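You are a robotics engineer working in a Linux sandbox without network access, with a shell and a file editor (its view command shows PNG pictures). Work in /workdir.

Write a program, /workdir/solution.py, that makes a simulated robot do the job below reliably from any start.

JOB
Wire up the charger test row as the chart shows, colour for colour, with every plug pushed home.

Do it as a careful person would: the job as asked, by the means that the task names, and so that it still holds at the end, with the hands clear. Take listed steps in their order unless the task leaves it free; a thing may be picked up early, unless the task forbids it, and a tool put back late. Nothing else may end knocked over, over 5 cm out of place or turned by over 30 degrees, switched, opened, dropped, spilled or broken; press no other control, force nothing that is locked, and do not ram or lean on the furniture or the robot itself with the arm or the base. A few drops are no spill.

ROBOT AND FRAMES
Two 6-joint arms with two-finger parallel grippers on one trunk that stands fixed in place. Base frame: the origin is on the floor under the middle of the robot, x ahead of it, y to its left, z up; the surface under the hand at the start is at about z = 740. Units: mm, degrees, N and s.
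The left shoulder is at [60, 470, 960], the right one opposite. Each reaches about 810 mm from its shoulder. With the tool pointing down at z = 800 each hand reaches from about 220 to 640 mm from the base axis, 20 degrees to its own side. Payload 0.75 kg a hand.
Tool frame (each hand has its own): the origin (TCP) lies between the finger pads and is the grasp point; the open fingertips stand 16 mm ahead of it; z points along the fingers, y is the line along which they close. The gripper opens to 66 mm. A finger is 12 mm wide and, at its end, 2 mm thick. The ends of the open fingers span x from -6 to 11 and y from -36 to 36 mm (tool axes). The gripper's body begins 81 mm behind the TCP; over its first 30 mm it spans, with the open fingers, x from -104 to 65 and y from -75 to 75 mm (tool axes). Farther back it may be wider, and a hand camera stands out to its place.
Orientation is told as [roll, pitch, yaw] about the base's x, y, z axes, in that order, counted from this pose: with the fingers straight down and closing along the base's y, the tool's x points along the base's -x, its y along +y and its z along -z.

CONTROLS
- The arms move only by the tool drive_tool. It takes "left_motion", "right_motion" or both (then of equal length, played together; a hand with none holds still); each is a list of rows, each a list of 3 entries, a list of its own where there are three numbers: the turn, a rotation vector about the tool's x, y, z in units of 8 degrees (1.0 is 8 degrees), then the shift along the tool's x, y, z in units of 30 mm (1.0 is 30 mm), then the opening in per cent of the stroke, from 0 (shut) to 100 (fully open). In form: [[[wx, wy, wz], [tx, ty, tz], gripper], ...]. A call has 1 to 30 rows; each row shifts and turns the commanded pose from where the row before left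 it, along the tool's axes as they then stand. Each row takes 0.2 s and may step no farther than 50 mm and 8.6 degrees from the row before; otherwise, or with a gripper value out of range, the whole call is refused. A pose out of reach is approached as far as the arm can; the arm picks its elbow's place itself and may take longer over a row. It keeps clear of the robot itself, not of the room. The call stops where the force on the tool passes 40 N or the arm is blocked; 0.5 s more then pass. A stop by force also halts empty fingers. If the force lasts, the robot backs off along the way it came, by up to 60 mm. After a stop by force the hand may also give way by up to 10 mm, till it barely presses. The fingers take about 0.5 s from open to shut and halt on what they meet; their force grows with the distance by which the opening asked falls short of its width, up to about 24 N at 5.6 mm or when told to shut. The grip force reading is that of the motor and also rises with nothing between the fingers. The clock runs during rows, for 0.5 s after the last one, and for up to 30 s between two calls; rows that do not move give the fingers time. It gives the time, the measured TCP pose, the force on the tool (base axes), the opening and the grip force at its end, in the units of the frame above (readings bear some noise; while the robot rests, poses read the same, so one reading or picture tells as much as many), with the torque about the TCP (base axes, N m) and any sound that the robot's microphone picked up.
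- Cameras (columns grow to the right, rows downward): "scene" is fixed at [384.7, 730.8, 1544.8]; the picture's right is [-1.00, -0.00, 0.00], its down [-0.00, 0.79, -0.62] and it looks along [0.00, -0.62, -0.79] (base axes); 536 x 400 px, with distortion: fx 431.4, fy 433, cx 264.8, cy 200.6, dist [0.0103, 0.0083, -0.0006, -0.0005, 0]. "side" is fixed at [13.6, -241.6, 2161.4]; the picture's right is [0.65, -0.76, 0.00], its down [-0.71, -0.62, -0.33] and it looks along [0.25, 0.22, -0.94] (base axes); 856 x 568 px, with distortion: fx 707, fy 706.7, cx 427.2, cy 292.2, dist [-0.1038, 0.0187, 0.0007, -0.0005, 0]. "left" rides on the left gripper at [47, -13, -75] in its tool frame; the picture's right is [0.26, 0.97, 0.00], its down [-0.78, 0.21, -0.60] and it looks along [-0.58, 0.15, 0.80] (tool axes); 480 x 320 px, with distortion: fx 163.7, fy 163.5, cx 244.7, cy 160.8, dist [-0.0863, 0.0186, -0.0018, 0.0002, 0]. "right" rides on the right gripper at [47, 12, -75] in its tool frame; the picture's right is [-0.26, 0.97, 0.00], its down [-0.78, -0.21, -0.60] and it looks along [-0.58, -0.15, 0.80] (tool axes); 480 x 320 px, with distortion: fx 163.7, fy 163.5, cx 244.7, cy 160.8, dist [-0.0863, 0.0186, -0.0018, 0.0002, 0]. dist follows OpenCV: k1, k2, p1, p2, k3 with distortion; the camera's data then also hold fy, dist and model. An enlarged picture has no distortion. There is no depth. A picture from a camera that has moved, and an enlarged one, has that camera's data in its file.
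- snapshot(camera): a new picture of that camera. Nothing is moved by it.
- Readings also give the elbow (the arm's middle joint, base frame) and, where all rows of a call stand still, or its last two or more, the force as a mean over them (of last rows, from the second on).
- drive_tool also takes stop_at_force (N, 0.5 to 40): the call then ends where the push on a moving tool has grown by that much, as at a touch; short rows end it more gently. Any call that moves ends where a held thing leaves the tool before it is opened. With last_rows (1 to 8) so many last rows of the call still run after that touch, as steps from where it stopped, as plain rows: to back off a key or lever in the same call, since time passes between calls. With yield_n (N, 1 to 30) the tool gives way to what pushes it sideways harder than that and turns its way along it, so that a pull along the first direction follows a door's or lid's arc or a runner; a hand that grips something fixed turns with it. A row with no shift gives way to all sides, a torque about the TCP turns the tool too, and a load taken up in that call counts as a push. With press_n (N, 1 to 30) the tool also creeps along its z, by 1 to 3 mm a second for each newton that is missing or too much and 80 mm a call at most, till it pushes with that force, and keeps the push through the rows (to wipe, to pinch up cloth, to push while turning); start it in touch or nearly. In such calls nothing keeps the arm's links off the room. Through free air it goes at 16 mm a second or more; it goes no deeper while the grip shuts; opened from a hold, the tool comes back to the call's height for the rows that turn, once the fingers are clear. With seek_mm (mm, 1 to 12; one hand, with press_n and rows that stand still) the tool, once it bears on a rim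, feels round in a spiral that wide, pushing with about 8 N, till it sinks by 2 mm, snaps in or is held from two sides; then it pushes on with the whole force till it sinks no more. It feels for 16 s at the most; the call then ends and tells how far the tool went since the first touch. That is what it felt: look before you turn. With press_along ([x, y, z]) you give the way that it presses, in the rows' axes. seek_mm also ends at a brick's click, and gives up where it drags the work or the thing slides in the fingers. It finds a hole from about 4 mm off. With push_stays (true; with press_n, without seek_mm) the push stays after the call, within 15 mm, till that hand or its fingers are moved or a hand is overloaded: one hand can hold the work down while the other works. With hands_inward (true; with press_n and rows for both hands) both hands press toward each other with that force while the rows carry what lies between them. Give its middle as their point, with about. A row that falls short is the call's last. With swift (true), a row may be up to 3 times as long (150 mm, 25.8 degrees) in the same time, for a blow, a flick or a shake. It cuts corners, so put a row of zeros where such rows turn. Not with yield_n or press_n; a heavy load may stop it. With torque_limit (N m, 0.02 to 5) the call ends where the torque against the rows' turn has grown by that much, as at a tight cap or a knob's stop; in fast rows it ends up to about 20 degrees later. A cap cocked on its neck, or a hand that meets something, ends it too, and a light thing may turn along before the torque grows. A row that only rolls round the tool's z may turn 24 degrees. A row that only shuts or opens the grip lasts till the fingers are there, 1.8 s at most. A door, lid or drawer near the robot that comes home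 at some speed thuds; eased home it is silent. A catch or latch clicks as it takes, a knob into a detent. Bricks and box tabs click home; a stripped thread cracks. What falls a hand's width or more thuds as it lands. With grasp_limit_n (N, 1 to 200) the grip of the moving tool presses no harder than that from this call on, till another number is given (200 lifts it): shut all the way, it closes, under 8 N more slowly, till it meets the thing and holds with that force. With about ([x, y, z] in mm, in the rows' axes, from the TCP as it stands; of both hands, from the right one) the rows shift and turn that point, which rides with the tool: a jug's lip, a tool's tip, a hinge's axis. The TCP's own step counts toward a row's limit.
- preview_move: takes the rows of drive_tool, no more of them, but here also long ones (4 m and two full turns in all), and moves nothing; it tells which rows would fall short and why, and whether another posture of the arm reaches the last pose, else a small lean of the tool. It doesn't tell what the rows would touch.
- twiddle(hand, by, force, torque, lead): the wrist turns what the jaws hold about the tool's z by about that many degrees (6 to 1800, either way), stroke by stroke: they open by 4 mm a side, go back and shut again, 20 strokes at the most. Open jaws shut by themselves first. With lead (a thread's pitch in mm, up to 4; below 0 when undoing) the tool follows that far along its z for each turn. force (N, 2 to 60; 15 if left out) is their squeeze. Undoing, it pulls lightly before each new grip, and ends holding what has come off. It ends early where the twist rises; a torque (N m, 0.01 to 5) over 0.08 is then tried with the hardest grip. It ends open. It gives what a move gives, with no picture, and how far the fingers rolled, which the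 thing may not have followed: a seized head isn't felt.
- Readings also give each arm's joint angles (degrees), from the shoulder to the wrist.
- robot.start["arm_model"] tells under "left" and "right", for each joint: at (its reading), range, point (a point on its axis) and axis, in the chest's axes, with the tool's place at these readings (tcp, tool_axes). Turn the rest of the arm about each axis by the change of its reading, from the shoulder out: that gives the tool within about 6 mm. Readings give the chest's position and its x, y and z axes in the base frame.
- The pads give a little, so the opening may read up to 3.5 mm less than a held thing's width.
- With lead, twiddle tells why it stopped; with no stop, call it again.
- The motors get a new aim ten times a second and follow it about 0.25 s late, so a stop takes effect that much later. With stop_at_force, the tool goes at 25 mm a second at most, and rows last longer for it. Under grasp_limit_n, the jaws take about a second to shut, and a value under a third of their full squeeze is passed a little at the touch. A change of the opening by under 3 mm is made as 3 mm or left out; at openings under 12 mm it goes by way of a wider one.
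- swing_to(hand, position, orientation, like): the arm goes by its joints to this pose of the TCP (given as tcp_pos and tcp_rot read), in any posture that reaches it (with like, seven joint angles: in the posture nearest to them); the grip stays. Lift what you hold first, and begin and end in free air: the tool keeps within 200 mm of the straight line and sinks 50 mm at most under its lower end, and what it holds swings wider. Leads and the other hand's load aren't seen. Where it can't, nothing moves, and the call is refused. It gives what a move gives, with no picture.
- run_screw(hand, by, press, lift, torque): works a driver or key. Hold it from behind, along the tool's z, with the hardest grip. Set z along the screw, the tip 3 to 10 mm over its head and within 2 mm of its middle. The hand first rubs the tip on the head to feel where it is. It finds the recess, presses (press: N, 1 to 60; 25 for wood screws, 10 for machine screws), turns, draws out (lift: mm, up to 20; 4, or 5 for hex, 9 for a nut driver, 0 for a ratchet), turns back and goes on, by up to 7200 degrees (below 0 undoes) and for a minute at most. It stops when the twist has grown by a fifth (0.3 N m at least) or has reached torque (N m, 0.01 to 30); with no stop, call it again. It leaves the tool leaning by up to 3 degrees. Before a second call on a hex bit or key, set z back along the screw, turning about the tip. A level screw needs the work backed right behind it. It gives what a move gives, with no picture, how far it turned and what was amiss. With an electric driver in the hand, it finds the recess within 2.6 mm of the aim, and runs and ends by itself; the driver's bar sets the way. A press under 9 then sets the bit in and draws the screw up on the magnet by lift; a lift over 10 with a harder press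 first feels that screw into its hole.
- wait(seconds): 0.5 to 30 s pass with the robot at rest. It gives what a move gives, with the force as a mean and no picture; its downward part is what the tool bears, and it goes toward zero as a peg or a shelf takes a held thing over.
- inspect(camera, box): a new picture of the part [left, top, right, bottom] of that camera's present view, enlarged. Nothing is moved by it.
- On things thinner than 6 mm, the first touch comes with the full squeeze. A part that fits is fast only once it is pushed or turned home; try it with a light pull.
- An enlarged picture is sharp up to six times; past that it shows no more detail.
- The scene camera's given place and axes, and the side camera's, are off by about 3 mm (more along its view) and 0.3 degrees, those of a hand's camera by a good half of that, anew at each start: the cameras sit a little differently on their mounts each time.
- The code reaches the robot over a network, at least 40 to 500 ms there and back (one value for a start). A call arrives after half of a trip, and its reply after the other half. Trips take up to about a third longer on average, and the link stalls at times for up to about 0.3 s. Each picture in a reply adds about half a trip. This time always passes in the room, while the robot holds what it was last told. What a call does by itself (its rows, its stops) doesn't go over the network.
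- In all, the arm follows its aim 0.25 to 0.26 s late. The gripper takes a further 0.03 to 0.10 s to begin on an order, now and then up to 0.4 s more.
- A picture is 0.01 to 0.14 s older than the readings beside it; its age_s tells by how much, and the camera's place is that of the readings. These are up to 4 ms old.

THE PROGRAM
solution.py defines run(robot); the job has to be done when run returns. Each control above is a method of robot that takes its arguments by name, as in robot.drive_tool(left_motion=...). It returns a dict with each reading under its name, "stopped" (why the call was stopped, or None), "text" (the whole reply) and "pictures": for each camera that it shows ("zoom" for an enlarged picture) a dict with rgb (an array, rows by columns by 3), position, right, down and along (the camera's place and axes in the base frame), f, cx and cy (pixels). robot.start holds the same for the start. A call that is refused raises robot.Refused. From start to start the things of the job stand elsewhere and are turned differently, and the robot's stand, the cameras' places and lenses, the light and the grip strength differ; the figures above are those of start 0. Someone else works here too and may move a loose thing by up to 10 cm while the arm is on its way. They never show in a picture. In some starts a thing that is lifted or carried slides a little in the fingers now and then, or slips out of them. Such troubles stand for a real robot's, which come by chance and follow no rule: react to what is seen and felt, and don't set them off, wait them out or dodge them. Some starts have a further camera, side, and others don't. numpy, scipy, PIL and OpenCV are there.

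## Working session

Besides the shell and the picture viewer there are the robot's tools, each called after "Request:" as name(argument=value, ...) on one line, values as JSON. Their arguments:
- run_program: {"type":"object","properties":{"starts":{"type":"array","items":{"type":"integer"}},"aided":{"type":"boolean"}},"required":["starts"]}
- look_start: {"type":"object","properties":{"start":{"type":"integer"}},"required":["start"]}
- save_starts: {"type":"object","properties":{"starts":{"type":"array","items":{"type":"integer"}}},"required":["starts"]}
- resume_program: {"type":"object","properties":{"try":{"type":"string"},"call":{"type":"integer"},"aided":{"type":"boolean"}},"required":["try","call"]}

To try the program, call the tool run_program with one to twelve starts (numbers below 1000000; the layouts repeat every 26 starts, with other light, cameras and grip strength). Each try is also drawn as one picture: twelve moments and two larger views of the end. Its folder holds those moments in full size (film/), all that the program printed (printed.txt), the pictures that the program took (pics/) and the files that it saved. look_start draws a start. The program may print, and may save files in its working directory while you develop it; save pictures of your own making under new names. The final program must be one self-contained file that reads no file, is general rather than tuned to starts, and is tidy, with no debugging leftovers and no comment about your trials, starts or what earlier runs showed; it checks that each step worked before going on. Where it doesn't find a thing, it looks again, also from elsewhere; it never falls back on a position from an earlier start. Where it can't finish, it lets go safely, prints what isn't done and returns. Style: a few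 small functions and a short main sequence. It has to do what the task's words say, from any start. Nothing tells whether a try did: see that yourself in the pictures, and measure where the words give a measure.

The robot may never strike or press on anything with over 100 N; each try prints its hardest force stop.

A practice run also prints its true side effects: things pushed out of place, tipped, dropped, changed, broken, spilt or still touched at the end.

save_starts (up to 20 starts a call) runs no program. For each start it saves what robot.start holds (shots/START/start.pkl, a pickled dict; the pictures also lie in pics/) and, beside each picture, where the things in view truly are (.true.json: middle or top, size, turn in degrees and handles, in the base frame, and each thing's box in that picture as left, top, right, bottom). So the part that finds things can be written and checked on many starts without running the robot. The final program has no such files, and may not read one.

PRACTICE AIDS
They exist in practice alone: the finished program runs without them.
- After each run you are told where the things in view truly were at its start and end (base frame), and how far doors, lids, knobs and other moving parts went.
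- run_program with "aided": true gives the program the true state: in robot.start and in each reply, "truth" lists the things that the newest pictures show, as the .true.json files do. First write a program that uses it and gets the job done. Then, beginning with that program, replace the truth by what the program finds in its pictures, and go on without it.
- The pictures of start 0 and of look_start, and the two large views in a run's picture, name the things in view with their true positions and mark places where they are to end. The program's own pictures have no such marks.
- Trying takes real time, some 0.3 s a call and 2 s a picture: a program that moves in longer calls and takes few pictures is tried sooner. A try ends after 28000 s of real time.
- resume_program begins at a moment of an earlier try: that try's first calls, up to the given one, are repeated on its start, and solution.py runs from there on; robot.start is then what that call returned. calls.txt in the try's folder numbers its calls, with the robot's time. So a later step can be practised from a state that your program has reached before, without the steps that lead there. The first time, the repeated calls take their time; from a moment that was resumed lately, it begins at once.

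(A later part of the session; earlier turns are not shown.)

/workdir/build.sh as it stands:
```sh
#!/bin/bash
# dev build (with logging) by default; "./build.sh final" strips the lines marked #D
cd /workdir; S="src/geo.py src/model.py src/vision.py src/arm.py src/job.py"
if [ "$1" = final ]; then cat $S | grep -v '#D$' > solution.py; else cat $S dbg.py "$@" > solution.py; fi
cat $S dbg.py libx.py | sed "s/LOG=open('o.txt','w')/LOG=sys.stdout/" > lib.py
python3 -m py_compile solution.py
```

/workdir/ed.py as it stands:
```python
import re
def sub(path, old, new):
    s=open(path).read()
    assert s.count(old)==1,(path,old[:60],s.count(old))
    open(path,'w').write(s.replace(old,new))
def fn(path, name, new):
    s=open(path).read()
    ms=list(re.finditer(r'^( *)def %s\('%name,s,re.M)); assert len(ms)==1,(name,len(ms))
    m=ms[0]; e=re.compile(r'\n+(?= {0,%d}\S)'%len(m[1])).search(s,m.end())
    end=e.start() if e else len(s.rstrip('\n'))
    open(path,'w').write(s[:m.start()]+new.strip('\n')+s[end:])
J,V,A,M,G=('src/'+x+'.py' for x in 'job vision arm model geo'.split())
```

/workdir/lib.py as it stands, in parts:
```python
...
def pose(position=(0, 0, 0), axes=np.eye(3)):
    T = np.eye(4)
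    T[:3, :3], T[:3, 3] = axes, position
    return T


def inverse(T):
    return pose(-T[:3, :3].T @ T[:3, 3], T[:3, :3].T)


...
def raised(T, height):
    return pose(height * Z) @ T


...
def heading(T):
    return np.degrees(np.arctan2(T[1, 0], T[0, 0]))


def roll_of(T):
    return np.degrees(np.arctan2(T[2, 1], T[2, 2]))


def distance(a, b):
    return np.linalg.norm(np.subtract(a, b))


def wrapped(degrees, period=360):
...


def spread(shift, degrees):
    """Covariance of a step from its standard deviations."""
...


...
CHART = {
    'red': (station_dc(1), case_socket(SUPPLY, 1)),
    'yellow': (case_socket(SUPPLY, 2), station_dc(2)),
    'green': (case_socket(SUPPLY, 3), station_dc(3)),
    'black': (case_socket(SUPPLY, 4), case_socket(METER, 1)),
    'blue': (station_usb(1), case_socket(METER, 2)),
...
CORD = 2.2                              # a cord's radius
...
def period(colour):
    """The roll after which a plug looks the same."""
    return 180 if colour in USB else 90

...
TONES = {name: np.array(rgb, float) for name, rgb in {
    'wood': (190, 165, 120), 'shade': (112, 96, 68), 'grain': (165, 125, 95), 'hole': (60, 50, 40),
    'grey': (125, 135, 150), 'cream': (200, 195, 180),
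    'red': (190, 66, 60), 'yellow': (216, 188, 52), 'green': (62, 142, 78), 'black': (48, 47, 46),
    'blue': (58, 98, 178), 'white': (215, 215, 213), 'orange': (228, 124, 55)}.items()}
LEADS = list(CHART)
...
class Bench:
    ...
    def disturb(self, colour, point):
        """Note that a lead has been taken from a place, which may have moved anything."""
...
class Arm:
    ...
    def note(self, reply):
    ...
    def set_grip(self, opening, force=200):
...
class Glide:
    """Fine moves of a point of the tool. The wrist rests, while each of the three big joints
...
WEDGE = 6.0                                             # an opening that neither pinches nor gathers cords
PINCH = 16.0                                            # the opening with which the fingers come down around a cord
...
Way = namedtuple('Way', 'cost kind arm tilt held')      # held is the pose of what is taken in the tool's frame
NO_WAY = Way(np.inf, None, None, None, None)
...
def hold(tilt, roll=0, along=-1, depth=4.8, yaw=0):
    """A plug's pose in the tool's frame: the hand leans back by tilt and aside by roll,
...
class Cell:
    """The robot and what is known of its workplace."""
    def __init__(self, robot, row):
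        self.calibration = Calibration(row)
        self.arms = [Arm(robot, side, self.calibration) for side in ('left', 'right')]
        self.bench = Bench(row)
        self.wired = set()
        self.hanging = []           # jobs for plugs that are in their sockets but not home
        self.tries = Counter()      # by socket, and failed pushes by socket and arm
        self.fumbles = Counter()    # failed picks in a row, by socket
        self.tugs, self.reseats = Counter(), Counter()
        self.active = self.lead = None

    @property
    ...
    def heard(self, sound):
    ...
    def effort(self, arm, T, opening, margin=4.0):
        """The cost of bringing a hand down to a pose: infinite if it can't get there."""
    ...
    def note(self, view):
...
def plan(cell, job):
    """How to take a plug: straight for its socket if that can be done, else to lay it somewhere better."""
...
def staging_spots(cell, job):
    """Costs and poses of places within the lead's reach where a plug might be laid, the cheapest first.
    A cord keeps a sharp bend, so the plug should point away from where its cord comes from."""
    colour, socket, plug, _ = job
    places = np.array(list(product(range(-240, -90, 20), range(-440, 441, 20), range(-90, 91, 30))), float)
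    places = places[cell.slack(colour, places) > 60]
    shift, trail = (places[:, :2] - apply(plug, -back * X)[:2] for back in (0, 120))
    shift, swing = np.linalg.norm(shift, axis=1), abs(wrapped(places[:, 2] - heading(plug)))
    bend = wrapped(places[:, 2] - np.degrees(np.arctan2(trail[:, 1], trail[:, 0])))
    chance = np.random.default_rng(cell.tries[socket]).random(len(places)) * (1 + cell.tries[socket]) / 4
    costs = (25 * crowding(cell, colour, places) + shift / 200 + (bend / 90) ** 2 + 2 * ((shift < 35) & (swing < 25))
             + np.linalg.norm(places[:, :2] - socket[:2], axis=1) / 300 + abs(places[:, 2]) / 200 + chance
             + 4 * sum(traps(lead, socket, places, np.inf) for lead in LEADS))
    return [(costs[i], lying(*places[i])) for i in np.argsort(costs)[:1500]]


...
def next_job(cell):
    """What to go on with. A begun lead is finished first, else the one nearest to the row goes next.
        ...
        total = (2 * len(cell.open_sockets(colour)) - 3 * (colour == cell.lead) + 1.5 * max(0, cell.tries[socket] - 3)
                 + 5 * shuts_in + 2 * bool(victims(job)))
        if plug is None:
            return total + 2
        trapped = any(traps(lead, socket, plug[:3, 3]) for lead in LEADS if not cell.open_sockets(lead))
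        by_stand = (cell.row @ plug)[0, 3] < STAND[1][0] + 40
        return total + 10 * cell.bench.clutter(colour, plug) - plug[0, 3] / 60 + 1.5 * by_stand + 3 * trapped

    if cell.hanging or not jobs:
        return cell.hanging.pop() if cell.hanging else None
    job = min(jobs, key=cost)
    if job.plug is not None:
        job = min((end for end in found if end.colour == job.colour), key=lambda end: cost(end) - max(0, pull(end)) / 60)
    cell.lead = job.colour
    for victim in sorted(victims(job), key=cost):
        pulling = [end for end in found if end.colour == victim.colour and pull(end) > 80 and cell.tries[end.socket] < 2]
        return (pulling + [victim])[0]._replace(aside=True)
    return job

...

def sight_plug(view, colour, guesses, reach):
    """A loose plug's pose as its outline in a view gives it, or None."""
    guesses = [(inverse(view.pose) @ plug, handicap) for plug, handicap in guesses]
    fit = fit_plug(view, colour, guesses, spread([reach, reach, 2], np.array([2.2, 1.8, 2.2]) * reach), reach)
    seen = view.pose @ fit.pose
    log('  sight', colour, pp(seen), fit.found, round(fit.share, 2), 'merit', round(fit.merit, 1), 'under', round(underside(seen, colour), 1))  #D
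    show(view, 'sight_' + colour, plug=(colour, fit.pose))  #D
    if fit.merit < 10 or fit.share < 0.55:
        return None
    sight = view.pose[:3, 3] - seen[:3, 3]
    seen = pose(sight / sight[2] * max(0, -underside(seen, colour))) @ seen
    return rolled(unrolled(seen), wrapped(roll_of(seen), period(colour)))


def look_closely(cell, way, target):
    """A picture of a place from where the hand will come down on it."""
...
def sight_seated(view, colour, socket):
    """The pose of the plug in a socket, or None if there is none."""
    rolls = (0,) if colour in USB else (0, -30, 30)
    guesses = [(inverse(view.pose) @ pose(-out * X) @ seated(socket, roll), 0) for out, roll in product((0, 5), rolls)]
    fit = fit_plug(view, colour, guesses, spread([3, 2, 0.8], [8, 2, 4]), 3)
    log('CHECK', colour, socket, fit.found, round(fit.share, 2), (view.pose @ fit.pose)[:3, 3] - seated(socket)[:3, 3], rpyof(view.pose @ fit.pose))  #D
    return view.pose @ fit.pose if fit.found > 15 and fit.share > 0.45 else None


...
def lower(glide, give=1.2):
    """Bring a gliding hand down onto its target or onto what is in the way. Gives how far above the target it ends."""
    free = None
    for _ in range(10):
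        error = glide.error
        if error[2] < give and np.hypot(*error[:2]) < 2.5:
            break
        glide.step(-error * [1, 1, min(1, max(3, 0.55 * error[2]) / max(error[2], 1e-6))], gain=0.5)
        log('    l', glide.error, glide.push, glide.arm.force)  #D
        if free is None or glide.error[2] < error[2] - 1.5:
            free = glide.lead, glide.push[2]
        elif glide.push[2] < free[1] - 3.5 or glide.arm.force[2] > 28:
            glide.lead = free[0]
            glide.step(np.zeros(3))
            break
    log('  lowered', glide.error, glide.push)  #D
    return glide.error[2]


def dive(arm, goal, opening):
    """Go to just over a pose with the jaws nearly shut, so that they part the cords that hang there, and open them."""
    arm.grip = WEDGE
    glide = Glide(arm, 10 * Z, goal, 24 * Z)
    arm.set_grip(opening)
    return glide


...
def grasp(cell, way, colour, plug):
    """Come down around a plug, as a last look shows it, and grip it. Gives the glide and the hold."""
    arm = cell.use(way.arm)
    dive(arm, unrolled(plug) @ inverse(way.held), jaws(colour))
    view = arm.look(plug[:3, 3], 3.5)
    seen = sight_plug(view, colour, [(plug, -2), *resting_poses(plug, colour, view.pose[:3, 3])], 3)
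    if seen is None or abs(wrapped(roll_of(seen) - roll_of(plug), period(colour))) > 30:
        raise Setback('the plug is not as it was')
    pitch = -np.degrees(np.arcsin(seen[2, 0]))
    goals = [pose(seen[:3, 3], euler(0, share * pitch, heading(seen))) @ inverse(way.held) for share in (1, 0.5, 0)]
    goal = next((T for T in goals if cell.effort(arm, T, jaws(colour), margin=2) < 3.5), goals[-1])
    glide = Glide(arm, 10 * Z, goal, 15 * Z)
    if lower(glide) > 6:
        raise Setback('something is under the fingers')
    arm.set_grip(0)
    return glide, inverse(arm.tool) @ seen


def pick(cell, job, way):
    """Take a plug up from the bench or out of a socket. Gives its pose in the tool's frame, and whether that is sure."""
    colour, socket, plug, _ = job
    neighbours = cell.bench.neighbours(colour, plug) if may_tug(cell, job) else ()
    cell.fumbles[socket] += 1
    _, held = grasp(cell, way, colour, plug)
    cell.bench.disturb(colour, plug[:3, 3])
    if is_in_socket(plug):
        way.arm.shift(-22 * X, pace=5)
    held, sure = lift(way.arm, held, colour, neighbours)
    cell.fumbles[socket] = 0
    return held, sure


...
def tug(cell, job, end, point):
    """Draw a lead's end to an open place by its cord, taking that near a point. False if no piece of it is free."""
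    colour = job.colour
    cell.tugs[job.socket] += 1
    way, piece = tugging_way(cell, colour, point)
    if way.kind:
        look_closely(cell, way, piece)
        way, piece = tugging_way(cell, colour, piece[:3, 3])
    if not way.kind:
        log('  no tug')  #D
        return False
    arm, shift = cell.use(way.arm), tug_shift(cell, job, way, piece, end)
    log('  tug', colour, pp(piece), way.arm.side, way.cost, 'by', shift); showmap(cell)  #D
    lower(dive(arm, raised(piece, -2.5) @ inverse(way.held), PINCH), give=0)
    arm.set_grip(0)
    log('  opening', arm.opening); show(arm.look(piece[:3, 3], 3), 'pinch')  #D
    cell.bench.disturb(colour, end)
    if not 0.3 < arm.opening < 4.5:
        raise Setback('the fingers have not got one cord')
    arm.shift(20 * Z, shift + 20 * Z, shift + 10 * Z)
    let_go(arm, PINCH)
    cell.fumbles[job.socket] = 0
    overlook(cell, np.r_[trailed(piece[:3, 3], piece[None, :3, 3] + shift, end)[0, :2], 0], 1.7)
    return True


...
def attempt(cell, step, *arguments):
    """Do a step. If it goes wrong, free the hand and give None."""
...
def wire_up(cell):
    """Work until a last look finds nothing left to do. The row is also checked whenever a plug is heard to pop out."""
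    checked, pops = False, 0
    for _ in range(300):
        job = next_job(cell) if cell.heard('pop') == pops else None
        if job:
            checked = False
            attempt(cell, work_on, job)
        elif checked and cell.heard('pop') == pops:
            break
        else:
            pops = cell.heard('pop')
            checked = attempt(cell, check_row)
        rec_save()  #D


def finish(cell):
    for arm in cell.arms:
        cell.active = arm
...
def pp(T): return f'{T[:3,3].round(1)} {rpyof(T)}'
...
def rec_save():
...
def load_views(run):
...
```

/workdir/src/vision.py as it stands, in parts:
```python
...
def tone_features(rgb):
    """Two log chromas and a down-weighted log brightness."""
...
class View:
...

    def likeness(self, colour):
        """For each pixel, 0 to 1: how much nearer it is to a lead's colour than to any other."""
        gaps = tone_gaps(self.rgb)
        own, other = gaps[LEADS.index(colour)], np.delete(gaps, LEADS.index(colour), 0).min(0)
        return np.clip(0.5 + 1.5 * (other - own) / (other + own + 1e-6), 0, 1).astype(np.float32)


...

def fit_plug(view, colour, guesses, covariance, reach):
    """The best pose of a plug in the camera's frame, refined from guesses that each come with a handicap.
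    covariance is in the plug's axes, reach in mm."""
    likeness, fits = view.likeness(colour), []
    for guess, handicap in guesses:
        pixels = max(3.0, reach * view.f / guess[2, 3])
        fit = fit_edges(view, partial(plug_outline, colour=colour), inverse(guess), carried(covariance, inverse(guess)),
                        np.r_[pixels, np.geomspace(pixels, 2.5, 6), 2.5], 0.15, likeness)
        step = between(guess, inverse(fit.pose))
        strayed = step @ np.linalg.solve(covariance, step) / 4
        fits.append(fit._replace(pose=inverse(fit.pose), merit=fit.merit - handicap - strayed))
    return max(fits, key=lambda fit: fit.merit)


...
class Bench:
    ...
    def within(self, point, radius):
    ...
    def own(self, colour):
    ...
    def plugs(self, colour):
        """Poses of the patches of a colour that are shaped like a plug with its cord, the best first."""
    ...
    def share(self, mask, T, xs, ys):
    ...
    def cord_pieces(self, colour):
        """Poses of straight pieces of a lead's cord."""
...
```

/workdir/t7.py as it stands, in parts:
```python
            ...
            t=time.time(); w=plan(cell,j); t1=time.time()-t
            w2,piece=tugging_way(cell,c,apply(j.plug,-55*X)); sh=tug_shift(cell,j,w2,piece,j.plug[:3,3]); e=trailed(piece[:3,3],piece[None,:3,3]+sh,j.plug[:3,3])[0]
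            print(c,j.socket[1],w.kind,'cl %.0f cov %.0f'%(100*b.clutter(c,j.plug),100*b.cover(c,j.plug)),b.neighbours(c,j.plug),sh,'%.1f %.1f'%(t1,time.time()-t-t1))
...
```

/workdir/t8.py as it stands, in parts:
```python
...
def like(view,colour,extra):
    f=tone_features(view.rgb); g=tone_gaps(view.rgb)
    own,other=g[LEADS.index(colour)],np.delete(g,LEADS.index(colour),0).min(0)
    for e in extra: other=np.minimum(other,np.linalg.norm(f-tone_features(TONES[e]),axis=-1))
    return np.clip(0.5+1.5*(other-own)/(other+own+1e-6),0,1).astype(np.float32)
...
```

```bash
cd /workdir && rm -rf old/src_026 && cp -r src old/src_026 && cat > p1.py <<'E'
from ed import *
fn(V,'tone_gaps','''
def tone_gaps(rgb, backdrop=()):
    """How far colours are from each lead's and, last, from the bare bench's or a backdrop's."""
    features = tone_features(rgb)
    gaps = [np.linalg.norm(features - tone_features(TONES[name]), axis=-1)
            for name in (*LEADS, 'wood', 'shade', *backdrop)]
    return np.array(gaps[:len(LEADS)] + [np.min(gaps[len(LEADS):], axis=0)])
''')
sub(V,'def likeness(self, colour):','def likeness(self, colour, backdrop):')
sub(V,'gaps = tone_gaps(self.rgb)\n','gaps = tone_gaps(self.rgb, backdrop)\n')
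sub(V,'def fit_plug(view, colour, guesses, covariance, reach):','def fit_plug(view, colour, guesses, covariance, reach, backdrop=()):')
sub(V,'view.likeness(colour), []','view.likeness(colour, backdrop), []')
sub(J,"spread([3, 2, 0.8], [8, 2, 4]), 3)","spread([3, 2, 0.8], [8, 2, 4]), 3, ['grey'] * (colour == 'black'))")
fn(V,'stalest','''
    def stalest(self, colour=None, reach=np.inf):
        """The place most worth a look: anywhere, or within some reach of a lead. None if all that is known."""
        stale = np.float32(cv2.morphologyEx(np.uint8(self.stale), cv2.MORPH_OPEN, np.ones((7, 7))))
        if colour:
            known = cv2.morphologyEx(np.uint8(self.own(colour)), cv2.MORPH_OPEN, np.ones((2, 2)))
            known[self.within(np.mean(CHART[colour], axis=0), 30) & np.isinf(reach)] = 1
            gaps = cv2.distanceTransform(1 - known, cv2.DIST_L2, 3) * self.CELL
            stale *= (gaps < reach) / (1 + (np.minimum(gaps, 2000) / 40) ** 2)
        else:
            stale *= abs(self.POINTS[..., 1]) < 500
        worth = cv2.blur(stale, (161, 81)) * (stale > 0) * (1 if colour else 1 + self.POINTS[..., 1] / 700)
        return self.POINTS.reshape(-1, 3)[worth.argmax()] if worth.any() else None
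''')
sub(J,'''    if cell.hanging or not jobs:
        return cell.hanging.pop() if cell.hanging else None
''','''    if not jobs:
        return None
''')
sub(J,'''def sight_plug(view, colour, guesses, reach):
    """A loose plug's pose as its outline in a view gives it, or None."""''','''def fresh_job(cell):
    """The next job, chosen on a map that is up to date all along its lead."""
    if cell.hanging:
        return cell.hanging.pop()
    while True:
        job = next_job(cell)
        point = job and cell.bench.stalest(job.colour, reach=12)
        if point is None:
            return job
        attempt(cell, overlook, point, 1.7)


def sight_plug(view, colour, guesses, reach, least=10):
    """A loose plug's pose as its outline in a view gives it, or None if the fit has not the least merit asked."""''')
sub(J,"if fit.merit < 10 or fit.share < 0.55:","if fit.merit < least or fit.share < 0.45 + least / 100:")
sub(J,"view.pose[:3, 3])], 3)\n    if seen is None or abs(wrapped(roll_of(seen) - roll_of(plug), period(colour))) > 30:",
 "view.pose[:3, 3])], 3, least=3)\n    if seen is None or abs(wrapped(roll_of(seen) - roll_of(plug), period(colour))) > 30:")
sub(J,"job = next_job(cell) if cell.heard('pop') == pops else None","job = fresh_job(cell) if cell.heard('pop') == pops else None")
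sub(J,"or glide.arm.force[2] > 28:","or np.linalg.norm(glide.arm.force) > 27:")
# tugs
sub(J,"        self.tugs, self.reseats = Counter(), Counter()\n","        self.tugs, self.reseats = Counter(), Counter()\n        self.visited = {colour: [] for colour in LEADS}         # where each lead has been taken from\n")
fn(J,'tugging_way','''
def tugging_way(cell, colour, point, known):
    """A way to pinch a lead's cord near a point, where no other lies, and the piece of cord that it is for.
    The piece must also lie on a known track: one that shows in the same place from two sides is not in the air."""
    bench, pieces = cell.bench, []
    shunned = [(end, 110) for end in set(CHART[colour]) & cell.wired] + [(T[:3, 3], 35) for T in bench.plugs(colour)]
    foreign, track = bench.foreign(colour), cv2.dilate(np.uint8(known), np.ones((3, 3)))
    for piece in bench.cord_pieces(colour):
        near, far = (bench.share(foreign, piece, *np.outer(size, np.linspace(-1, 1, 19))) for size in ((9, 11), (22, 18)))
        if near < 0.02 and all(distance(piece[:3, 3], place) > radius for place, radius in shunned):
            strayed = 1 - bench.share(track, piece, np.linspace(-10, 10, 11), [0])
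            tried = sum(distance(piece[:3, 3], place) < 25 for place in cell.visited[colour])
            pieces.append((distance(piece[:3, 3], point) / 40 + 8 * far + 3 * strayed + 1.5 * tried, piece))
    best = NO_WAY, None
    for cost, piece in sorted(pieces, key=first):
        if cost > best[0].cost:
            break
        for arm, tilt, roll, yaw in product(cell.arms, (2, 12), (0, -14, 14), (0, 180)):
            held = hold(tilt, roll, 0, CORD, yaw)
            total = cost + cell.effort(arm, piece @ inverse(held), PINCH) + abs(roll) / 10 + tilt / 30
            if total < best[0].cost:
                best = Way(total, 'tug', arm, tilt, held), piece
    return best
''')
sub(J,'''    way, piece = tugging_way(cell, colour, point)
    if way.kind:
        look_closely(cell, way, piece)
        way, piece = tugging_way(cell, colour, piece[:3, 3])
''','''    known = cell.bench.own(colour)
    way, piece = tugging_way(cell, colour, point, known)
    if way.kind:
        look_closely(cell, way, piece)
        way, piece = tugging_way(cell, colour, piece[:3, 3], known)
''')
sub(J,"    lower(dive(arm, raised(piece, -2.5) @ inverse(way.held), PINCH), give=0)\n","    cell.visited[colour].append(piece[:3, 3])\n    arm.grip = PINCH\n    lower(Glide(arm, 10 * Z, raised(piece, -2.5) @ inverse(way.held), 24 * Z), give=0)\n")
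sub(J,'''def dive(arm, goal, opening):
    """Go to just over a pose with the jaws nearly shut, so that they part the cords that hang there, and open them."""
    arm.grip = WEDGE
    glide = Glide(arm, 10 * Z, goal, 24 * Z)
    arm.set_grip(opening)
    return glide
''','''def dive(arm, goal, opening):
    """Go to just over a pose with the jaws nearly shut, so that they part the cords that hang there, and open them."""
    arm.grip = WEDGE
    Glide(arm, 10 * Z, goal, 24 * Z)
    arm.set_grip(opening)
''')
sub(J,"    cell.fumbles[socket] += 1\n    _, held","    cell.fumbles[socket] += 1\n    cell.visited[colour].append(plug[:3, 3])\n    _, held")
sub(J,'''    bend = wrapped(places[:, 2] - np.degrees(np.arctan2(trail[:, 1], trail[:, 0])))
    chance = np.random.default_rng(cell.tries[socket]).random(len(places)) * (1 + cell.tries[socket]) / 4
''','''    bend = swing - wrapped(np.degrees(np.arctan2(trail[:, 1], trail[:, 0])) - heading(plug))
    tried = sum(np.exp(-(np.linalg.norm(places[:, :2] - place[:2], axis=1) / 40) ** 2) for place in cell.visited[colour])
''')
sub(J,"shift, swing = np.linalg.norm(shift, axis=1), abs(wrapped(places[:, 2] - heading(plug)))","shift, swing = np.linalg.norm(shift, axis=1), wrapped(places[:, 2] - heading(plug))")
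sub(J,"2 * ((shift < 35) & (swing < 25))","2 * ((shift < 35) & (abs(swing) < 25))")
sub(J,"abs(places[:, 2]) / 200 + chance","abs(places[:, 2]) / 200 + 0.4 * tried")
E
python3 p1.py && ./build.sh && cat t7.py | head -30
```

```text
from lib import *
class R: pass
for s in (1,4):
    r=R(); r.start=pickle.load(open(f'shots/{s}/start.pkl','rb'))
    Vs=load_views(f'runs/025_start{s}'); cell=Cell(r,Vs[0].rec['row'])
    for V in Vs:
        if V.rec['tag'][0]!='survey': break
        cell.note(V)
    im=mapimage(cell.bench); b=cell.bench; px=lambda q:tuple(int(v) for v in ((b.CORNER[:2]-q[:2])[::-1]/b.CELL))
    t=time.time(); j=next_job(cell); print(j[:2],j.aside,time.time()-t)
    for c in LEADS:
        for j in loose_ends(cell,c):
            t=time.time(); w=plan(cell,j); t1=time.time()-t
            w2,piece=tugging_way(cell,c,apply(j.plug,-55*X)); sh=tug_shift(cell,j,w2,piece,j.plug[:3,3]); e=trailed(piece[:3,3],piece[None,:3,3]+sh,j.plug[:3,3])[0]
            print(c,j.socket[1],w.kind,'cl %.0f cov %.0f'%(100*b.clutter(c,j.plug),100*b.cover(c,j.plug)),b.neighbours(c,j.plug),sh,'%.1f %.1f'%(t1,time.time()-t-t1))
            if b.neighbours(c,j.plug):
                col=tuple(map(float,TONES[c][::-1])); cv2.arrowedLine(im,px(piece[:3,3]),px(piece[:3,3]+sh),(255,255,0),1,tipLength=.1); cv2.circle(im,px(e),5,col,2); cv2.line(im,px(e),px(piece[:3,3]+sh),col,1)
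    cv2.imwrite(f'cc/t{s}.png',im)
```

```bash
cd /workdir && grep -h END runs/026*/o.txt | cut -c1-200; for r in runs/026*; do tail -1 $r/calls.txt; done; python3 - <<'E'
from ed import *
sub(J,"        rec_save()  #D\n\n\ndef finish","        rec_save()  #D\n        if time.time() - T0 > 2000: break  #D\n\n\ndef finish")
E
./build.sh; cat > t9.py <<'E'
from lib import *
class R: pass
r=R(); r.start=pickle.load(open(f'shots/4/start.pkl','rb'))
Vs=load_views(f'runs/026_start4'); cell=Cell(r,Vs[0].rec['row'])
print(cell.bench.stalest())
for V in Vs:
    if V.rec['tag'][0]!='survey': break
    cell.note(V)
j=next_job(cell); print(j[:2], cell.bench.stalest(j.colour,12), cell.bench.stalest(j.colour), cell.bench.stalest())
w=plan(cell,j); t=time.time(); print(tugging_way(cell,j.colour,j.plug[:3,3],cell.bench.own(j.colour))[0][:2],time.time()-t)
cell.visited[j.colour].append(j.plug[:3,3]); print(pp(staging_spots(cell,j)[0][1]))
cell.bench.disturb(j.colour,j.plug[:3,3]); print(cell.bench.stalest(j.colour,12))
E
python3 t9.py
```

```text
END 14 {} real 1122.55615568161
END 14 {} real 1234.5499646663666
END 12 {'black': [(0.0, 99.5, 33.9)], 'orange': [(0.0, -219.5, 33.9)]} real 4495.096673965454
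END 14 {} real 962.156858921051
END 14 {} real 1224.9939637184143
END 14 {} real 1154.9893107414246
1222 1766.1 s inspect
1304 2262.9 s inspect
4453 7604.3 s inspect
1074 1738.9 s inspect
1364 2129.3 s inspect
1252 1857.4 s inspect
[-63.75 378.75   6.  ]
('red', (0.0, 219.5, 33.9)) None [  -9.75 -584.25    6.  ] None
(np.float64(3.080206926009583), 'tug') 0.052866220474243164
[-100.  440.    6.] [ 0.  0. 90.]
[-63.75 264.75   6.  ]
```

Request:
run_program(starts=[4,8,9,10,11,12,13,14,15,16,17,18])

```text
start 4: the program ran to its end; ended at 3296 s after 1890 calls; force stops 4, the hardest at 54 N; side effects: none; picture: runs/027_start4/film.png
truly, at the start (base frame, mm): red lead middle [484.0, 133.0, 743.0]; red plug middle [499.0, 295.0, 746.0], turned -7.0 degrees; red plug middle [483.0, -30.0, 746.0], turned -176.0 degrees; yellow lead middle [336.0, -267.0, 744.0]; yellow plug middle [319.0, -100.0, 746.0], turned 6.0 degrees; yellow plug middle [344.0, -435.0, 746.0], turned 179.0 degrees; green lead middle [387.0, 6.0, 742.0]; green plug middle [463.0, 312.0, 746.0], turned -13.0 degrees; green plug middle [312.0, -298.0, 746.0], turned 178.0 degrees; black lead middle [405.0, -23.0, 744.0]; black plug middle [284.0, 129.0, 746.0], turned 48.0 degrees; black plug middle [470.0, -207.0, 746.0], turned -174.0 degrees; blue lead middle [292.0, -54.0, 742.0]; blue plug middle [354.0, 255.0, 746.0], turned -11.0 degrees; blue plug middle [230.0, -363.0, 746.0], turned 169.0 degrees; white lead middle [473.0, 262.0, 744.0]
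truly, at the end (base frame, mm): red lead middle [463.0, 216.0, 757.0]; red plug middle [552.0, 269.0, 769.0], turned -96.0 degrees; red plug middle [539.0, 143.0, 774.0], turned -92.0 degrees; yellow lead middle [447.0, -240.0, 767.0]; yellow plug middle [391.0, -114.0, 752.0], turned 38.0 degrees; yellow plug middle [361.0, -305.0, 748.0], turned 87.0 degrees; green lead middle [389.0, -134.0, 752.0]; green plug middle [531.0, 65.0, 774.0], turned -95.0 degrees; green plug middle [485.0, -363.0, 770.0], turned -97.0 degrees; black lead middle [435.0, -86.0, 759.0]; black plug middle [526.0, 24.0, 775.0], turned -88.0 degrees; black plug middle [506.0, -173.0, 773.0], turned -97.0 degrees; blue lead middle [446.0, 16.0, 773.0]; blue plug middle [501.0, -214.0, 774.0], turned -96.0 degrees; blue plug middle [547.0, 215.0, 808.0], turned 84.0 degrees; white lead middle [430.0, -158.0, 767.0]
Not done: 2 plug(s) of the yellow lead are not home.

start 8: the program ran to its end; ended at 2143 s after 1421 calls; force stops 1, the hardest at 40 N; side effects: none; picture: runs/027_start8/film.png
truly, at the start (base frame, mm): red lead middle [470.0, 150.0, 743.0]; red plug middle [497.0, 310.0, 746.0], turned -8.0 degrees; red plug middle [442.0, -10.0, 746.0], turned 171.0 degrees; yellow lead middle [349.0, -304.0, 743.0]; yellow plug middle [371.0, -137.0, 746.0], turned -7.0 degrees; yellow plug middle [328.0, -470.0, 746.0], turned 173.0 degrees; green lead middle [316.0, -89.0, 742.0]; green plug middle [362.0, 223.0, 746.0], turned -9.0 degrees; green plug middle [265.0, -400.0, 746.0], turned 171.0 degrees; black lead middle [402.0, -14.0, 743.0]; black plug middle [423.0, 183.0, 749.0], turned -6.0 degrees; black plug middle [382.0, -212.0, 746.0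], turned 174.0 degrees; blue lead middle [317.0, 94.0, 742.0]; blue plug middle [352.0, 408.0, 746.0], turned -6.0 degrees; blue plug middle [280.0, -219.0, 746.0], turned 172.0 degrees; white lead middle [452.0, 257.0, 743.0]
truly, at the end (base frame, mm): red lead middle [461.0, 205.0, 762.0]; red plug middle [552.0, 269.0, 770.0], turned -95.0 degrees; red plug middle [539.0, 145.0, 775.0], turned -96.0 degrees; yellow lead middle [465.0, 71.0, 769.0]; yellow plug middle [535.0, 105.0, 773.0], turned -96.0 degrees; yellow plug middle [518.0, -45.0, 770.0], turned -101.0 degrees; green lead middle [390.0, -127.0, 755.0]; green plug middle [531.0, 65.0, 774.0], turned -95.0 degrees; green plug middle [486.0, -363.0, 770.0], turned -97.0 degrees; black lead middle [421.0, -65.0, 762.0]; black plug middle [527.0, 25.0, 774.0], turned -95.0 degrees; black plug middle [506.0, -173.0, 774.0], turned -96.0 degrees; blue lead middle [405.0, 14.0, 760.0]; blue plug middle [546.0, 216.0, 808.0], turned -96.0 degrees; blue plug middle [502.0, -213.0, 774.0], turned -96.0 degrees; white lead middle [427.0, -179.0, 768.0]

start 9: the program ran to its end; ended at 2956 s after 1653 calls; force stops 16, the hardest at 40 N; side effects: none; picture: runs/027_start9/film.png
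truly, at the start (base frame, mm): red lead middle [472.0, 357.0, 743.0]; red plug middle [481.0, 520.0, 746.0], turned -3.0 degrees; red plug middle [464.0, 194.0, 746.0], turned 177.0 degrees; yellow lead middle [355.0, -152.0, 743.0]; yellow plug middle [337.0, 15.0, 746.0], turned 8.0 degrees; yellow plug middle [371.0, -319.0, 746.0], turned -175.0 degrees; green lead middle [339.0, 58.0, 742.0]; green plug middle [328.0, 372.0, 746.0], turned -4.0 degrees; green plug middle [343.0, -257.0, 746.0], turned -179.0 degrees; black lead middle [419.0, 164.0, 743.0]; black plug middle [416.0, 361.0, 746.0], turned 11.0 degrees; black plug middle [397.0, -33.0, 746.0], turned 172.0 degrees; blue lead middle [340.0, 243.0, 743.0]; blue plug middle [397.0, 552.0, 746.0], turned -13.0 degrees; blue plug middle [269.0, -63.0, 746.0], turned 168.0 degrees; white lead middle [421.0, 264.0, 743.0]
truly, at the end (base frame, mm): red lead middle [463.0, 369.0, 759.0]; red plug middle [552.0, 419.0, 770.0], turned -96.0 degrees; red plug middle [539.0, 295.0, 774.0], turned -96.0 degrees; yellow lead middle [444.0, 182.0, 757.0]; yellow plug middle [519.0, 103.0, 770.0], turned -95.0 degrees; yellow plug middle [535.0, 255.0, 774.0], turned -95.0 degrees; green lead middle [394.0, 37.0, 752.0]; green plug middle [531.0, 215.0, 774.0], turned -95.0 degrees; green plug middle [486.0, -213.0, 770.0], turned -98.0 degrees; black lead middle [422.0, 85.0, 762.0]; black plug middle [526.0, 175.0, 775.0], turned 85.0 degrees; black plug middle [506.0, -23.0, 774.0], turned 83.0 degrees; blue lead middle [421.0, 176.0, 761.0]; blue plug middle [546.0, 366.0, 808.0], turned -96.0 degrees; blue plug middle [501.0, -63.0, 774.0], turned -97.0 degrees; white lead middle [425.0, -21.0, 767.0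]

start 10: the program ran to its end; ended at 2951 s after 1691 calls; force stops 5, the hardest at 40 N; side effects: none; picture: runs/027_start10/film.png
truly, at the start (base frame, mm): red lead middle [441.0, 304.0, 743.0]; red plug middle [474.0, 464.0, 746.0], turned -12.0 degrees; red plug middle [408.0, 144.0, 746.0], turned 168.0 degrees; yellow lead middle [254.0, -107.0, 743.0]; yellow plug middle [315.0, 50.0, 746.0], turned -19.0 degrees; yellow plug middle [186.0, -261.0, 746.0], turned 155.0 degrees; green lead middle [332.0, 65.0, 743.0]; green plug middle [409.0, 371.0, 746.0], turned -14.0 degrees; green plug middle [256.0, -241.0, 746.0], turned 166.0 degrees; black lead middle [346.0, 135.0, 743.0]; black plug middle [360.0, 331.0, 746.0], turned -10.0 degrees; black plug middle [328.0, -60.0, 746.0], turned 164.0 degrees; blue lead middle [254.0, 145.0, 742.0]; blue plug middle [298.0, 457.0, 746.0], turned -8.0 degrees; blue plug middle [209.0, -167.0, 746.0], turned 172.0 degrees; white lead middle [321.0, 352.0, 743.0]
truly, at the end (base frame, mm): red lead middle [412.0, 368.0, 757.0]; red plug middle [502.0, 419.0, 770.0], turned -97.0 degrees; red plug middle [489.0, 295.0, 773.0], turned -95.0 degrees; yellow lead middle [392.0, 186.0, 768.0]; yellow plug middle [485.0, 254.0, 774.0], turned -94.0 degrees; yellow plug middle [469.0, 102.0, 769.0], turned -95.0 degrees; green lead middle [344.0, 26.0, 753.0]; green plug middle [481.0, 215.0, 774.0], turned -95.0 degrees; green plug middle [436.0, -213.0, 770.0], turned -97.0 degrees; black lead middle [385.0, 94.0, 765.0]; black plug middle [456.0, -23.0, 774.0], turned -96.0 degrees; black plug middle [477.0, 175.0, 774.0], turned -95.0 degrees; blue lead middle [355.0, 156.0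, 759.0]; blue plug middle [496.0, 365.0, 808.0], turned -95.0 degrees; blue plug middle [451.0, -63.0, 774.0], turned -96.0 degrees; white lead middle [375.0, -19.0, 766.0]

start 11: the program ran to its end; ended at 2975 s after 1950 calls; force stops 5, the hardest at 40 N; side effects: none; picture: runs/027_start11/film.png
truly, at the start (base frame, mm): red lead middle [475.0, 325.0, 744.0]; red plug middle [519.0, 482.0, 746.0], turned -16.0 degrees; red plug middle [424.0, 171.0, 747.0], turned 159.0 degrees; yellow lead middle [326.0, -187.0, 743.0]; yellow plug middle [323.0, -19.0, 746.0], turned 1.0 degrees; yellow plug middle [329.0, -355.0, 746.0], turned -179.0 degrees; green lead middle [310.0, 2.0, 742.0]; green plug middle [370.0, 312.0, 746.0], turned -11.0 degrees; green plug middle [250.0, -308.0, 746.0], turned 169.0 degrees; black lead middle [358.0, -14.0, 743.0]; black plug middle [369.0, 185.0, 746.0], turned -3.0 degrees; black plug middle [347.0, -212.0, 746.0], turned 177.0 degrees; blue lead middle [225.0, 46.0, 742.0]; blue plug middle [268.0, 359.0, 746.0], turned -8.0 degrees; blue plug middle [182.0, -266.0, 746.0], turned 172.0 degrees; white lead middle [441.0, 228.0, 743.0]
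truly, at the end (base frame, mm): red lead middle [412.0, 313.0, 763.0]; red plug middle [502.0, 369.0, 770.0], turned 84.0 degrees; red plug middle [489.0, 244.0, 774.0], turned 111.0 degrees; yellow lead middle [407.0, 96.0, 777.0]; yellow plug middle [484.0, 203.0, 774.0], turned -89.0 degrees; yellow plug middle [469.0, 52.0, 770.0], turned -93.0 degrees; green lead middle [354.0, -48.0, 764.0]; green plug middle [481.0, 165.0, 774.0], turned -96.0 degrees; green plug middle [436.0, -264.0, 770.0], turned -96.0 degrees; black lead middle [384.0, 15.0, 772.0]; black plug middle [475.0, 125.0, 773.0], turned -95.0 degrees; black plug middle [456.0, -74.0, 774.0], turned -95.0 degrees; blue lead middle [354.0, 112.0, 761.0]; blue plug middle [496.0, 314.0, 807.0], turned -93.0 degrees; blue plug middle [451.0, -113.0, 774.0], turned -97.0 degrees; white lead middle [358.0, -28.0, 771.0]
Not done: 1 plug(s) of the white lead are not home.

start 12: the program ran to its end; ended at 3269 s after 2215 calls; force stops 40, the hardest at 40 N; side effects: none; picture: runs/027_start12/film.png
truly, at the start (base frame, mm): red lead middle [503.0, 218.0, 743.0]; red plug middle [502.0, 381.0, 746.0], turned 1.0 degrees; red plug middle [496.0, 55.0, 746.0], turned 174.0 degrees; yellow lead middle [431.0, -208.0, 743.0]; yellow plug middle [439.0, -40.0, 746.0], turned -3.0 degrees; yellow plug middle [423.0, -376.0, 746.0], turned 177.0 degrees; green lead middle [381.0, -96.0, 742.0]; green plug middle [412.0, 218.0, 746.0], turned -6.0 degrees; green plug middle [348.0, -409.0, 746.0], turned 174.0 degrees; black lead middle [520.0, 65.0, 743.0]; black plug middle [567.0, 258.0, 746.0], turned -14.0 degrees; black plug middle [457.0, -122.0, 746.0], turned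 161.0 degrees; blue lead middle [385.0, 50.0, 743.0]; blue plug middle [401.0, 366.0, 746.0], turned -3.0 degrees; blue plug middle [395.0, -263.0, 746.0], turned -168.0 degrees; white lead middle [437.0, 293.0, 743.0]
truly, at the end (base frame, mm): red lead middle [501.0, 227.0, 762.0]; red plug middle [602.0, 319.0, 770.0], turned -43.0 degrees; red plug middle [534.0, 153.0, 750.0], turned -60.0 degrees; yellow lead middle [513.0, 93.0, 760.0]; yellow plug middle [585.0, 154.0, 774.0], turned -93.0 degrees; yellow plug middle [569.0, 3.0, 770.0], turned -97.0 degrees; green lead middle [401.0, -62.0, 749.0]; green plug middle [448.0, 184.0, 748.0], turned -64.0 degrees; black lead middle [508.0, 28.0, 765.0]; black plug middle [577.0, 76.0, 774.0], turned -98.0 degrees; black plug middle [555.0, -122.0, 774.0], turned 33.0 degrees; blue lead middle [455.0, 76.0, 760.0]; blue plug middle [596.0, 265.0, 809.0], turned -95.0 degrees; blue plug middle [551.0, -164.0, 774.0], turned -96.0 degrees; white lead middle [477.0, -115.0, 766.0]; white plug middle [563.0, -51.0, 807.0], turned -97.0 degrees
Not done: 1 plug(s) of the red lead are not home.
Not done: 1 plug(s) of the green lead are not home.

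start 13: the program ran to its end; ended at 2446 s after 1371 calls; force stops 2, the hardest at 40 N; side effects: none; picture: runs/027_start13/film.png
truly, at the start (base frame, mm): red lead middle [514.0, 186.0, 743.0]; red plug middle [534.0, 347.0, 746.0], turned -7.0 degrees; red plug middle [493.0, 24.0, 746.0], turned 173.0 degrees; yellow lead middle [335.0, -298.0, 743.0]; yellow plug middle [349.0, -130.0, 746.0], turned -5.0 degrees; yellow plug middle [322.0, -465.0, 746.0], turned 175.0 degrees; green lead middle [313.0, -106.0, 743.0]; green plug middle [376.0, 202.0, 747.0], turned -17.0 degrees; green plug middle [261.0, -418.0, 746.0], turned 171.0 degrees; black lead middle [416.0, -129.0, 743.0]; black plug middle [435.0, 69.0, 746.0], turned -5.0 degrees; black plug middle [398.0, -327.0, 746.0], turned 175.0 degrees; blue lead middle [352.0, 97.0, 744.0]; blue plug middle [428.0, 399.0, 746.0], turned -14.0 degrees; blue plug middle [263.0, -201.0, 746.0], turned 172.0 degrees; white lead middle [355.0, 179.0, 743.0]
truly, at the end (base frame, mm): red lead middle [462.0, 218.0, 763.0]; red plug middle [552.0, 269.0, 771.0], turned -96.0 degrees; red plug middle [539.0, 145.0, 775.0], turned -96.0 degrees; yellow lead middle [443.0, 35.0, 757.0]; yellow plug middle [535.0, 104.0, 774.0], turned -95.0 degrees; yellow plug middle [519.0, -47.0, 770.0], turned -99.0 degrees; green lead middle [386.0, -128.0, 752.0]; green plug middle [531.0, 65.0, 774.0], turned -95.0 degrees; green plug middle [486.0, -363.0, 770.0], turned -99.0 degrees; black lead middle [424.0, -65.0, 766.0]; black plug middle [526.0, 26.0, 774.0], turned -64.0 degrees; black plug middle [506.0, -174.0, 775.0], turned -41.0 degrees; blue lead middle [413.0, 0.0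, 760.0]; blue plug middle [546.0, 215.0, 808.0], turned -94.0 degrees; blue plug middle [501.0, -214.0, 774.0], turned -96.0 degrees; white lead middle [433.0, -190.0, 767.0]

start 14: the program ran to its end; ended at 3334 s after 2016 calls; force stops 22, the hardest at 40 N; side effects: none; picture: runs/027_start14/film.png
truly, at the start (base frame, mm): red lead middle [536.0, 357.0, 743.0]; red plug middle [573.0, 516.0, 746.0], turned -13.0 degrees; red plug middle [499.0, 198.0, 746.0], turned 167.0 degrees; yellow lead middle [417.0, -156.0, 743.0]; yellow plug middle [411.0, 12.0, 746.0], turned -6.0 degrees; yellow plug middle [433.0, -323.0, 746.0], turned -177.0 degrees; green lead middle [367.0, 43.0, 742.0]; green plug middle [396.0, 357.0, 746.0], turned -5.0 degrees; green plug middle [338.0, -272.0, 746.0], turned 175.0 degrees; black lead middle [448.0, 144.0, 743.0]; black plug middle [469.0, 341.0, 746.0], turned -5.0 degrees; black plug middle [429.0, -53.0, 746.0], turned 176.0 degrees; blue lead middle [356.0, 200.0, 742.0]; blue plug middle [406.0, 511.0, 746.0], turned -9.0 degrees; blue plug middle [306.0, -112.0, 746.0], turned 171.0 degrees; white lead middle [455.0, 309.0, 743.0]
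truly, at the end (base frame, mm): red lead middle [510.0, 365.0, 764.0]; red plug middle [602.0, 419.0, 769.0], turned -96.0 degrees; red plug middle [588.0, 294.0, 774.0], turned -95.0 degrees; yellow lead middle [494.0, 187.0, 757.0]; yellow plug middle [585.0, 255.0, 774.0], turned -96.0 degrees; yellow plug middle [569.0, 103.0, 770.0], turned -96.0 degrees; green lead middle [436.0, 19.0, 752.0]; green plug middle [581.0, 214.0, 774.0], turned -94.0 degrees; green plug middle [536.0, -213.0, 770.0], turned -97.0 degrees; black lead middle [480.0, 99.0, 762.0]; black plug middle [576.0, 175.0, 774.0], turned -95.0 degrees; black plug middle [555.0, -25.0, 774.0], turned -92.0 degrees; blue lead middle [455.0, 164.0, 757.0]; blue plug middle [596.0, 364.0, 808.0], turned -93.0 degrees; blue plug middle [551.0, -63.0, 774.0], turned -97.0 degrees; white lead middle [480.0, -11.0, 766.0]

start 15: the program ran to its end; ended at 2845 s after 1758 calls; force stops 7, the hardest at 40 N; side effects: none; picture: runs/027_start15/film.png
truly, at the start (base frame, mm): red lead middle [423.0, 151.0, 743.0]; red plug middle [433.0, 314.0, 746.0], turned -3.0 degrees; red plug middle [413.0, -11.0, 746.0], turned 177.0 degrees; yellow lead middle [285.0, -305.0, 743.0]; yellow plug middle [334.0, -145.0, 746.0], turned -11.0 degrees; yellow plug middle [262.0, -466.0, 746.0], turned -170.0 degrees; green lead middle [284.0, -118.0, 743.0]; green plug middle [272.0, 197.0, 746.0], turned 3.0 degrees; green plug middle [301.0, -432.0, 746.0], turned -173.0 degrees; black lead middle [400.0, -132.0, 743.0]; black plug middle [456.0, 59.0, 746.0], turned -16.0 degrees; black plug middle [345.0, -322.0, 746.0], turned 164.0 degrees; blue lead middle [234.0,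 83.0, 742.0]; blue plug middle [260.0, 398.0, 746.0], turned -5.0 degrees; blue plug middle [210.0, -231.0, 746.0], turned 175.0 degrees; white lead middle [311.0, 114.0, 743.0]
truly, at the end (base frame, mm): red lead middle [413.0, 219.0, 758.0]; red plug middle [502.0, 269.0, 770.0], turned -96.0 degrees; red plug middle [489.0, 145.0, 774.0], turned -97.0 degrees; yellow lead middle [398.0, 38.0, 763.0]; yellow plug middle [485.0, 105.0, 774.0], turned -96.0 degrees; yellow plug middle [469.0, -47.0, 771.0], turned -96.0 degrees; green lead middle [337.0, -131.0, 750.0]; green plug middle [481.0, 65.0, 773.0], turned -96.0 degrees; green plug middle [436.0, -363.0, 770.0], turned -97.0 degrees; black lead middle [374.0, -81.0, 756.0]; black plug middle [476.0, 25.0, 774.0], turned -94.0 degrees; black plug middle [456.0, -173.0, 773.0], turned -97.0 degrees; blue lead middle [353.0, 16.0, 762.0]; blue plug middle [496.0, 215.0, 808.0], turned -96.0 degrees; blue plug middle [451.0, -213.0, 774.0], turned -97.0 degrees; white lead middle [377.0, -166.0, 770.0]

start 16: the program ran to its end; ended at 2563 s after 1816 calls; force stops 9, the hardest at 45 N; side effects: none; picture: runs/027_start16/film.png
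truly, at the start (base frame, mm): red lead middle [485.0, 193.0, 743.0]; red plug middle [526.0, 351.0, 746.0], turned -16.0 degrees; red plug middle [442.0, 35.0, 746.0], turned 162.0 degrees; yellow lead middle [331.0, -337.0, 743.0]; yellow plug middle [333.0, -170.0, 746.0], turned -1.0 degrees; yellow plug middle [326.0, -505.0, 746.0], turned 175.0 degrees; green lead middle [394.0, -123.0, 743.0]; green plug middle [472.0, 182.0, 746.0], turned -15.0 degrees; green plug middle [316.0, -427.0, 746.0], turned 173.0 degrees; black lead middle [372.0, -68.0, 745.0]; black plug middle [409.0, 126.0, 746.0], turned -8.0 degrees; black plug middle [306.0, -254.0, 747.0], turned 148.0 degrees; blue lead middle [252.0, -161.0, 742.0]; blue plug middle [257.0, 155.0, 746.0], turned -1.0 degrees; blue plug middle [247.0, -476.0, 746.0], turned 179.0 degrees; white lead middle [397.0, 126.0, 743.0]
truly, at the end (base frame, mm): red lead middle [413.0, 168.0, 758.0]; red plug middle [502.0, 219.0, 770.0], turned -96.0 degrees; red plug middle [489.0, 94.0, 774.0], turned -95.0 degrees; yellow lead middle [421.0, 10.0, 762.0]; yellow plug middle [485.0, 55.0, 774.0], turned -101.0 degrees; yellow plug middle [469.0, -97.0, 770.0], turned -97.0 degrees; green lead middle [340.0, -169.0, 750.0]; green plug middle [481.0, 15.0, 774.0], turned -96.0 degrees; green plug middle [436.0, -413.0, 770.0], turned -96.0 degrees; black lead middle [374.0, -117.0, 756.0]; black plug middle [477.0, -25.0, 774.0], turned -96.0 degrees; black plug middle [456.0, -224.0, 774.0], turned -95.0 degrees; blue lead middle [355.0, -43.0, 761.0]; blue plug middle [496.0, 165.0, 808.0], turned -94.0 degrees; blue plug middle [451.0, -263.0, 774.0], turned -96.0 degrees; white lead middle [381.0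, -213.0, 769.0]
solution.py:674: RuntimeWarning: overflow encountered in multiply
  gaps = cv2.distanceTransform(1 - known, cv2.DIST_L2, 3) * self.CELL

start 17: the program ran to its end; ended at 3638 s after 1901 calls; force stops 12, the hardest at 40 N; side effects: none; picture: runs/027_start17/film.png
truly, at the start (base frame, mm): red lead middle [471.0, 199.0, 744.0]; red plug middle [446.0, 360.0, 747.0], turned 6.0 degrees; red plug middle [519.0, 45.0, 746.0], turned -153.0 degrees; yellow lead middle [356.0, -262.0, 743.0]; yellow plug middle [371.0, -94.0, 746.0], turned -6.0 degrees; yellow plug middle [343.0, -429.0, 746.0], turned 175.0 degrees; green lead middle [375.0, -47.0, 742.0]; green plug middle [363.0, 268.0, 746.0], turned 1.0 degrees; green plug middle [381.0, -362.0, 746.0], turned -178.0 degrees; black lead middle [457.0, -52.0, 743.0]; black plug middle [517.0, 138.0, 746.0], turned -17.0 degrees; black plug middle [397.0, -241.0, 746.0], turned 163.0 degrees; blue lead middle [293.0, -118.0, 742.0]; blue plug middle [310.0, 197.0, 746.0], turned -3.0 degrees; blue plug middle [276.0, -433.0, 746.0], turned 177.0 degrees; white lead middle [443.0, 254.0, 743.0]
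truly, at the end (base frame, mm): red lead middle [461.0, 214.0, 758.0]; red plug middle [552.0, 269.0, 769.0], turned -95.0 degrees; red plug middle [539.0, 144.0, 774.0], turned -95.0 degrees; yellow lead middle [444.0, 36.0, 757.0]; yellow plug middle [534.0, 104.0, 774.0], turned -92.0 degrees; yellow plug middle [519.0, -47.0, 770.0], turned -97.0 degrees; green lead middle [395.0, -122.0, 751.0]; green plug middle [531.0, 65.0, 774.0], turned -96.0 degrees; green plug middle [486.0, -363.0, 770.0], turned -97.0 degrees; black lead middle [432.0, -45.0, 759.0]; black plug middle [526.0, 25.0, 775.0], turned -96.0 degrees; black plug middle [506.0, -174.0, 774.0], turned -96.0 degrees; blue lead middle [403.0, 12.0, 760.0]; blue plug middle [546.0, 215.0, 808.0], turned -96.0 degrees; blue plug middle [501.0, -213.0, 774.0], turned -97.0 degrees; white lead middle [470.0, -173.0, 783.0]

start 18: the program ran to its end; ended at 2484 s after 1653 calls; force stops 0; side effects: none; picture: runs/027_start18/film.png
truly, at the start (base frame, mm): red lead middle [445.0, 126.0, 743.0]; red plug middle [453.0, 289.0, 746.0], turned -3.0 degrees; red plug middle [437.0, -37.0, 746.0], turned 177.0 degrees; yellow lead middle [373.0, -253.0, 743.0]; yellow plug middle [329.0, -91.0, 746.0], turned 14.0 degrees; yellow plug middle [412.0, -416.0, 746.0], turned -166.0 degrees; green lead middle [276.0, 36.0, 742.0]; green plug middle [308.0, 348.0, 746.0], turned 1.0 degrees; green plug middle [249.0, -277.0, 746.0], turned 175.0 degrees; black lead middle [340.0, 87.0, 744.0]; black plug middle [381.0, 280.0, 746.0], turned -6.0 degrees; black plug middle [268.0, -97.0, 746.0], turned 156.0 degrees; blue lead middle [296.0, -28.0, 743.0]; blue plug middle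 [274.0, 284.0, 746.0], turned -5.0 degrees; blue plug middle [315.0, -341.0, 746.0], turned -175.0 degrees; white lead middle [331.0, 164.0, 743.0]
truly, at the end (base frame, mm): red lead middle [412.0, 268.0, 758.0]; red plug middle [502.0, 319.0, 770.0], turned -95.0 degrees; red plug middle [489.0, 194.0, 773.0], turned -95.0 degrees; yellow lead middle [420.0, 48.0, 765.0]; yellow plug middle [485.0, 154.0, 774.0], turned -94.0 degrees; yellow plug middle [469.0, 3.0, 770.0], turned 85.0 degrees; green lead middle [343.0, -72.0, 751.0]; green plug middle [481.0, 115.0, 774.0], turned -96.0 degrees; green plug middle [436.0, -313.0, 770.0], turned -97.0 degrees; black lead middle [375.0, -7.0, 756.0]; black plug middle [477.0, 75.0, 774.0], turned -95.0 degrees; black plug middle [456.0, -123.0, 773.0], turned -97.0 degrees; blue lead middle [352.0, 60.0, 761.0]; blue plug middle [496.0, 265.0, 808.0], turned -96.0 degrees; blue plug middle [451.0, -163.0, 774.0], turned -97.0 degrees; white lead middle [398.0, -88.0, 766.0]
```

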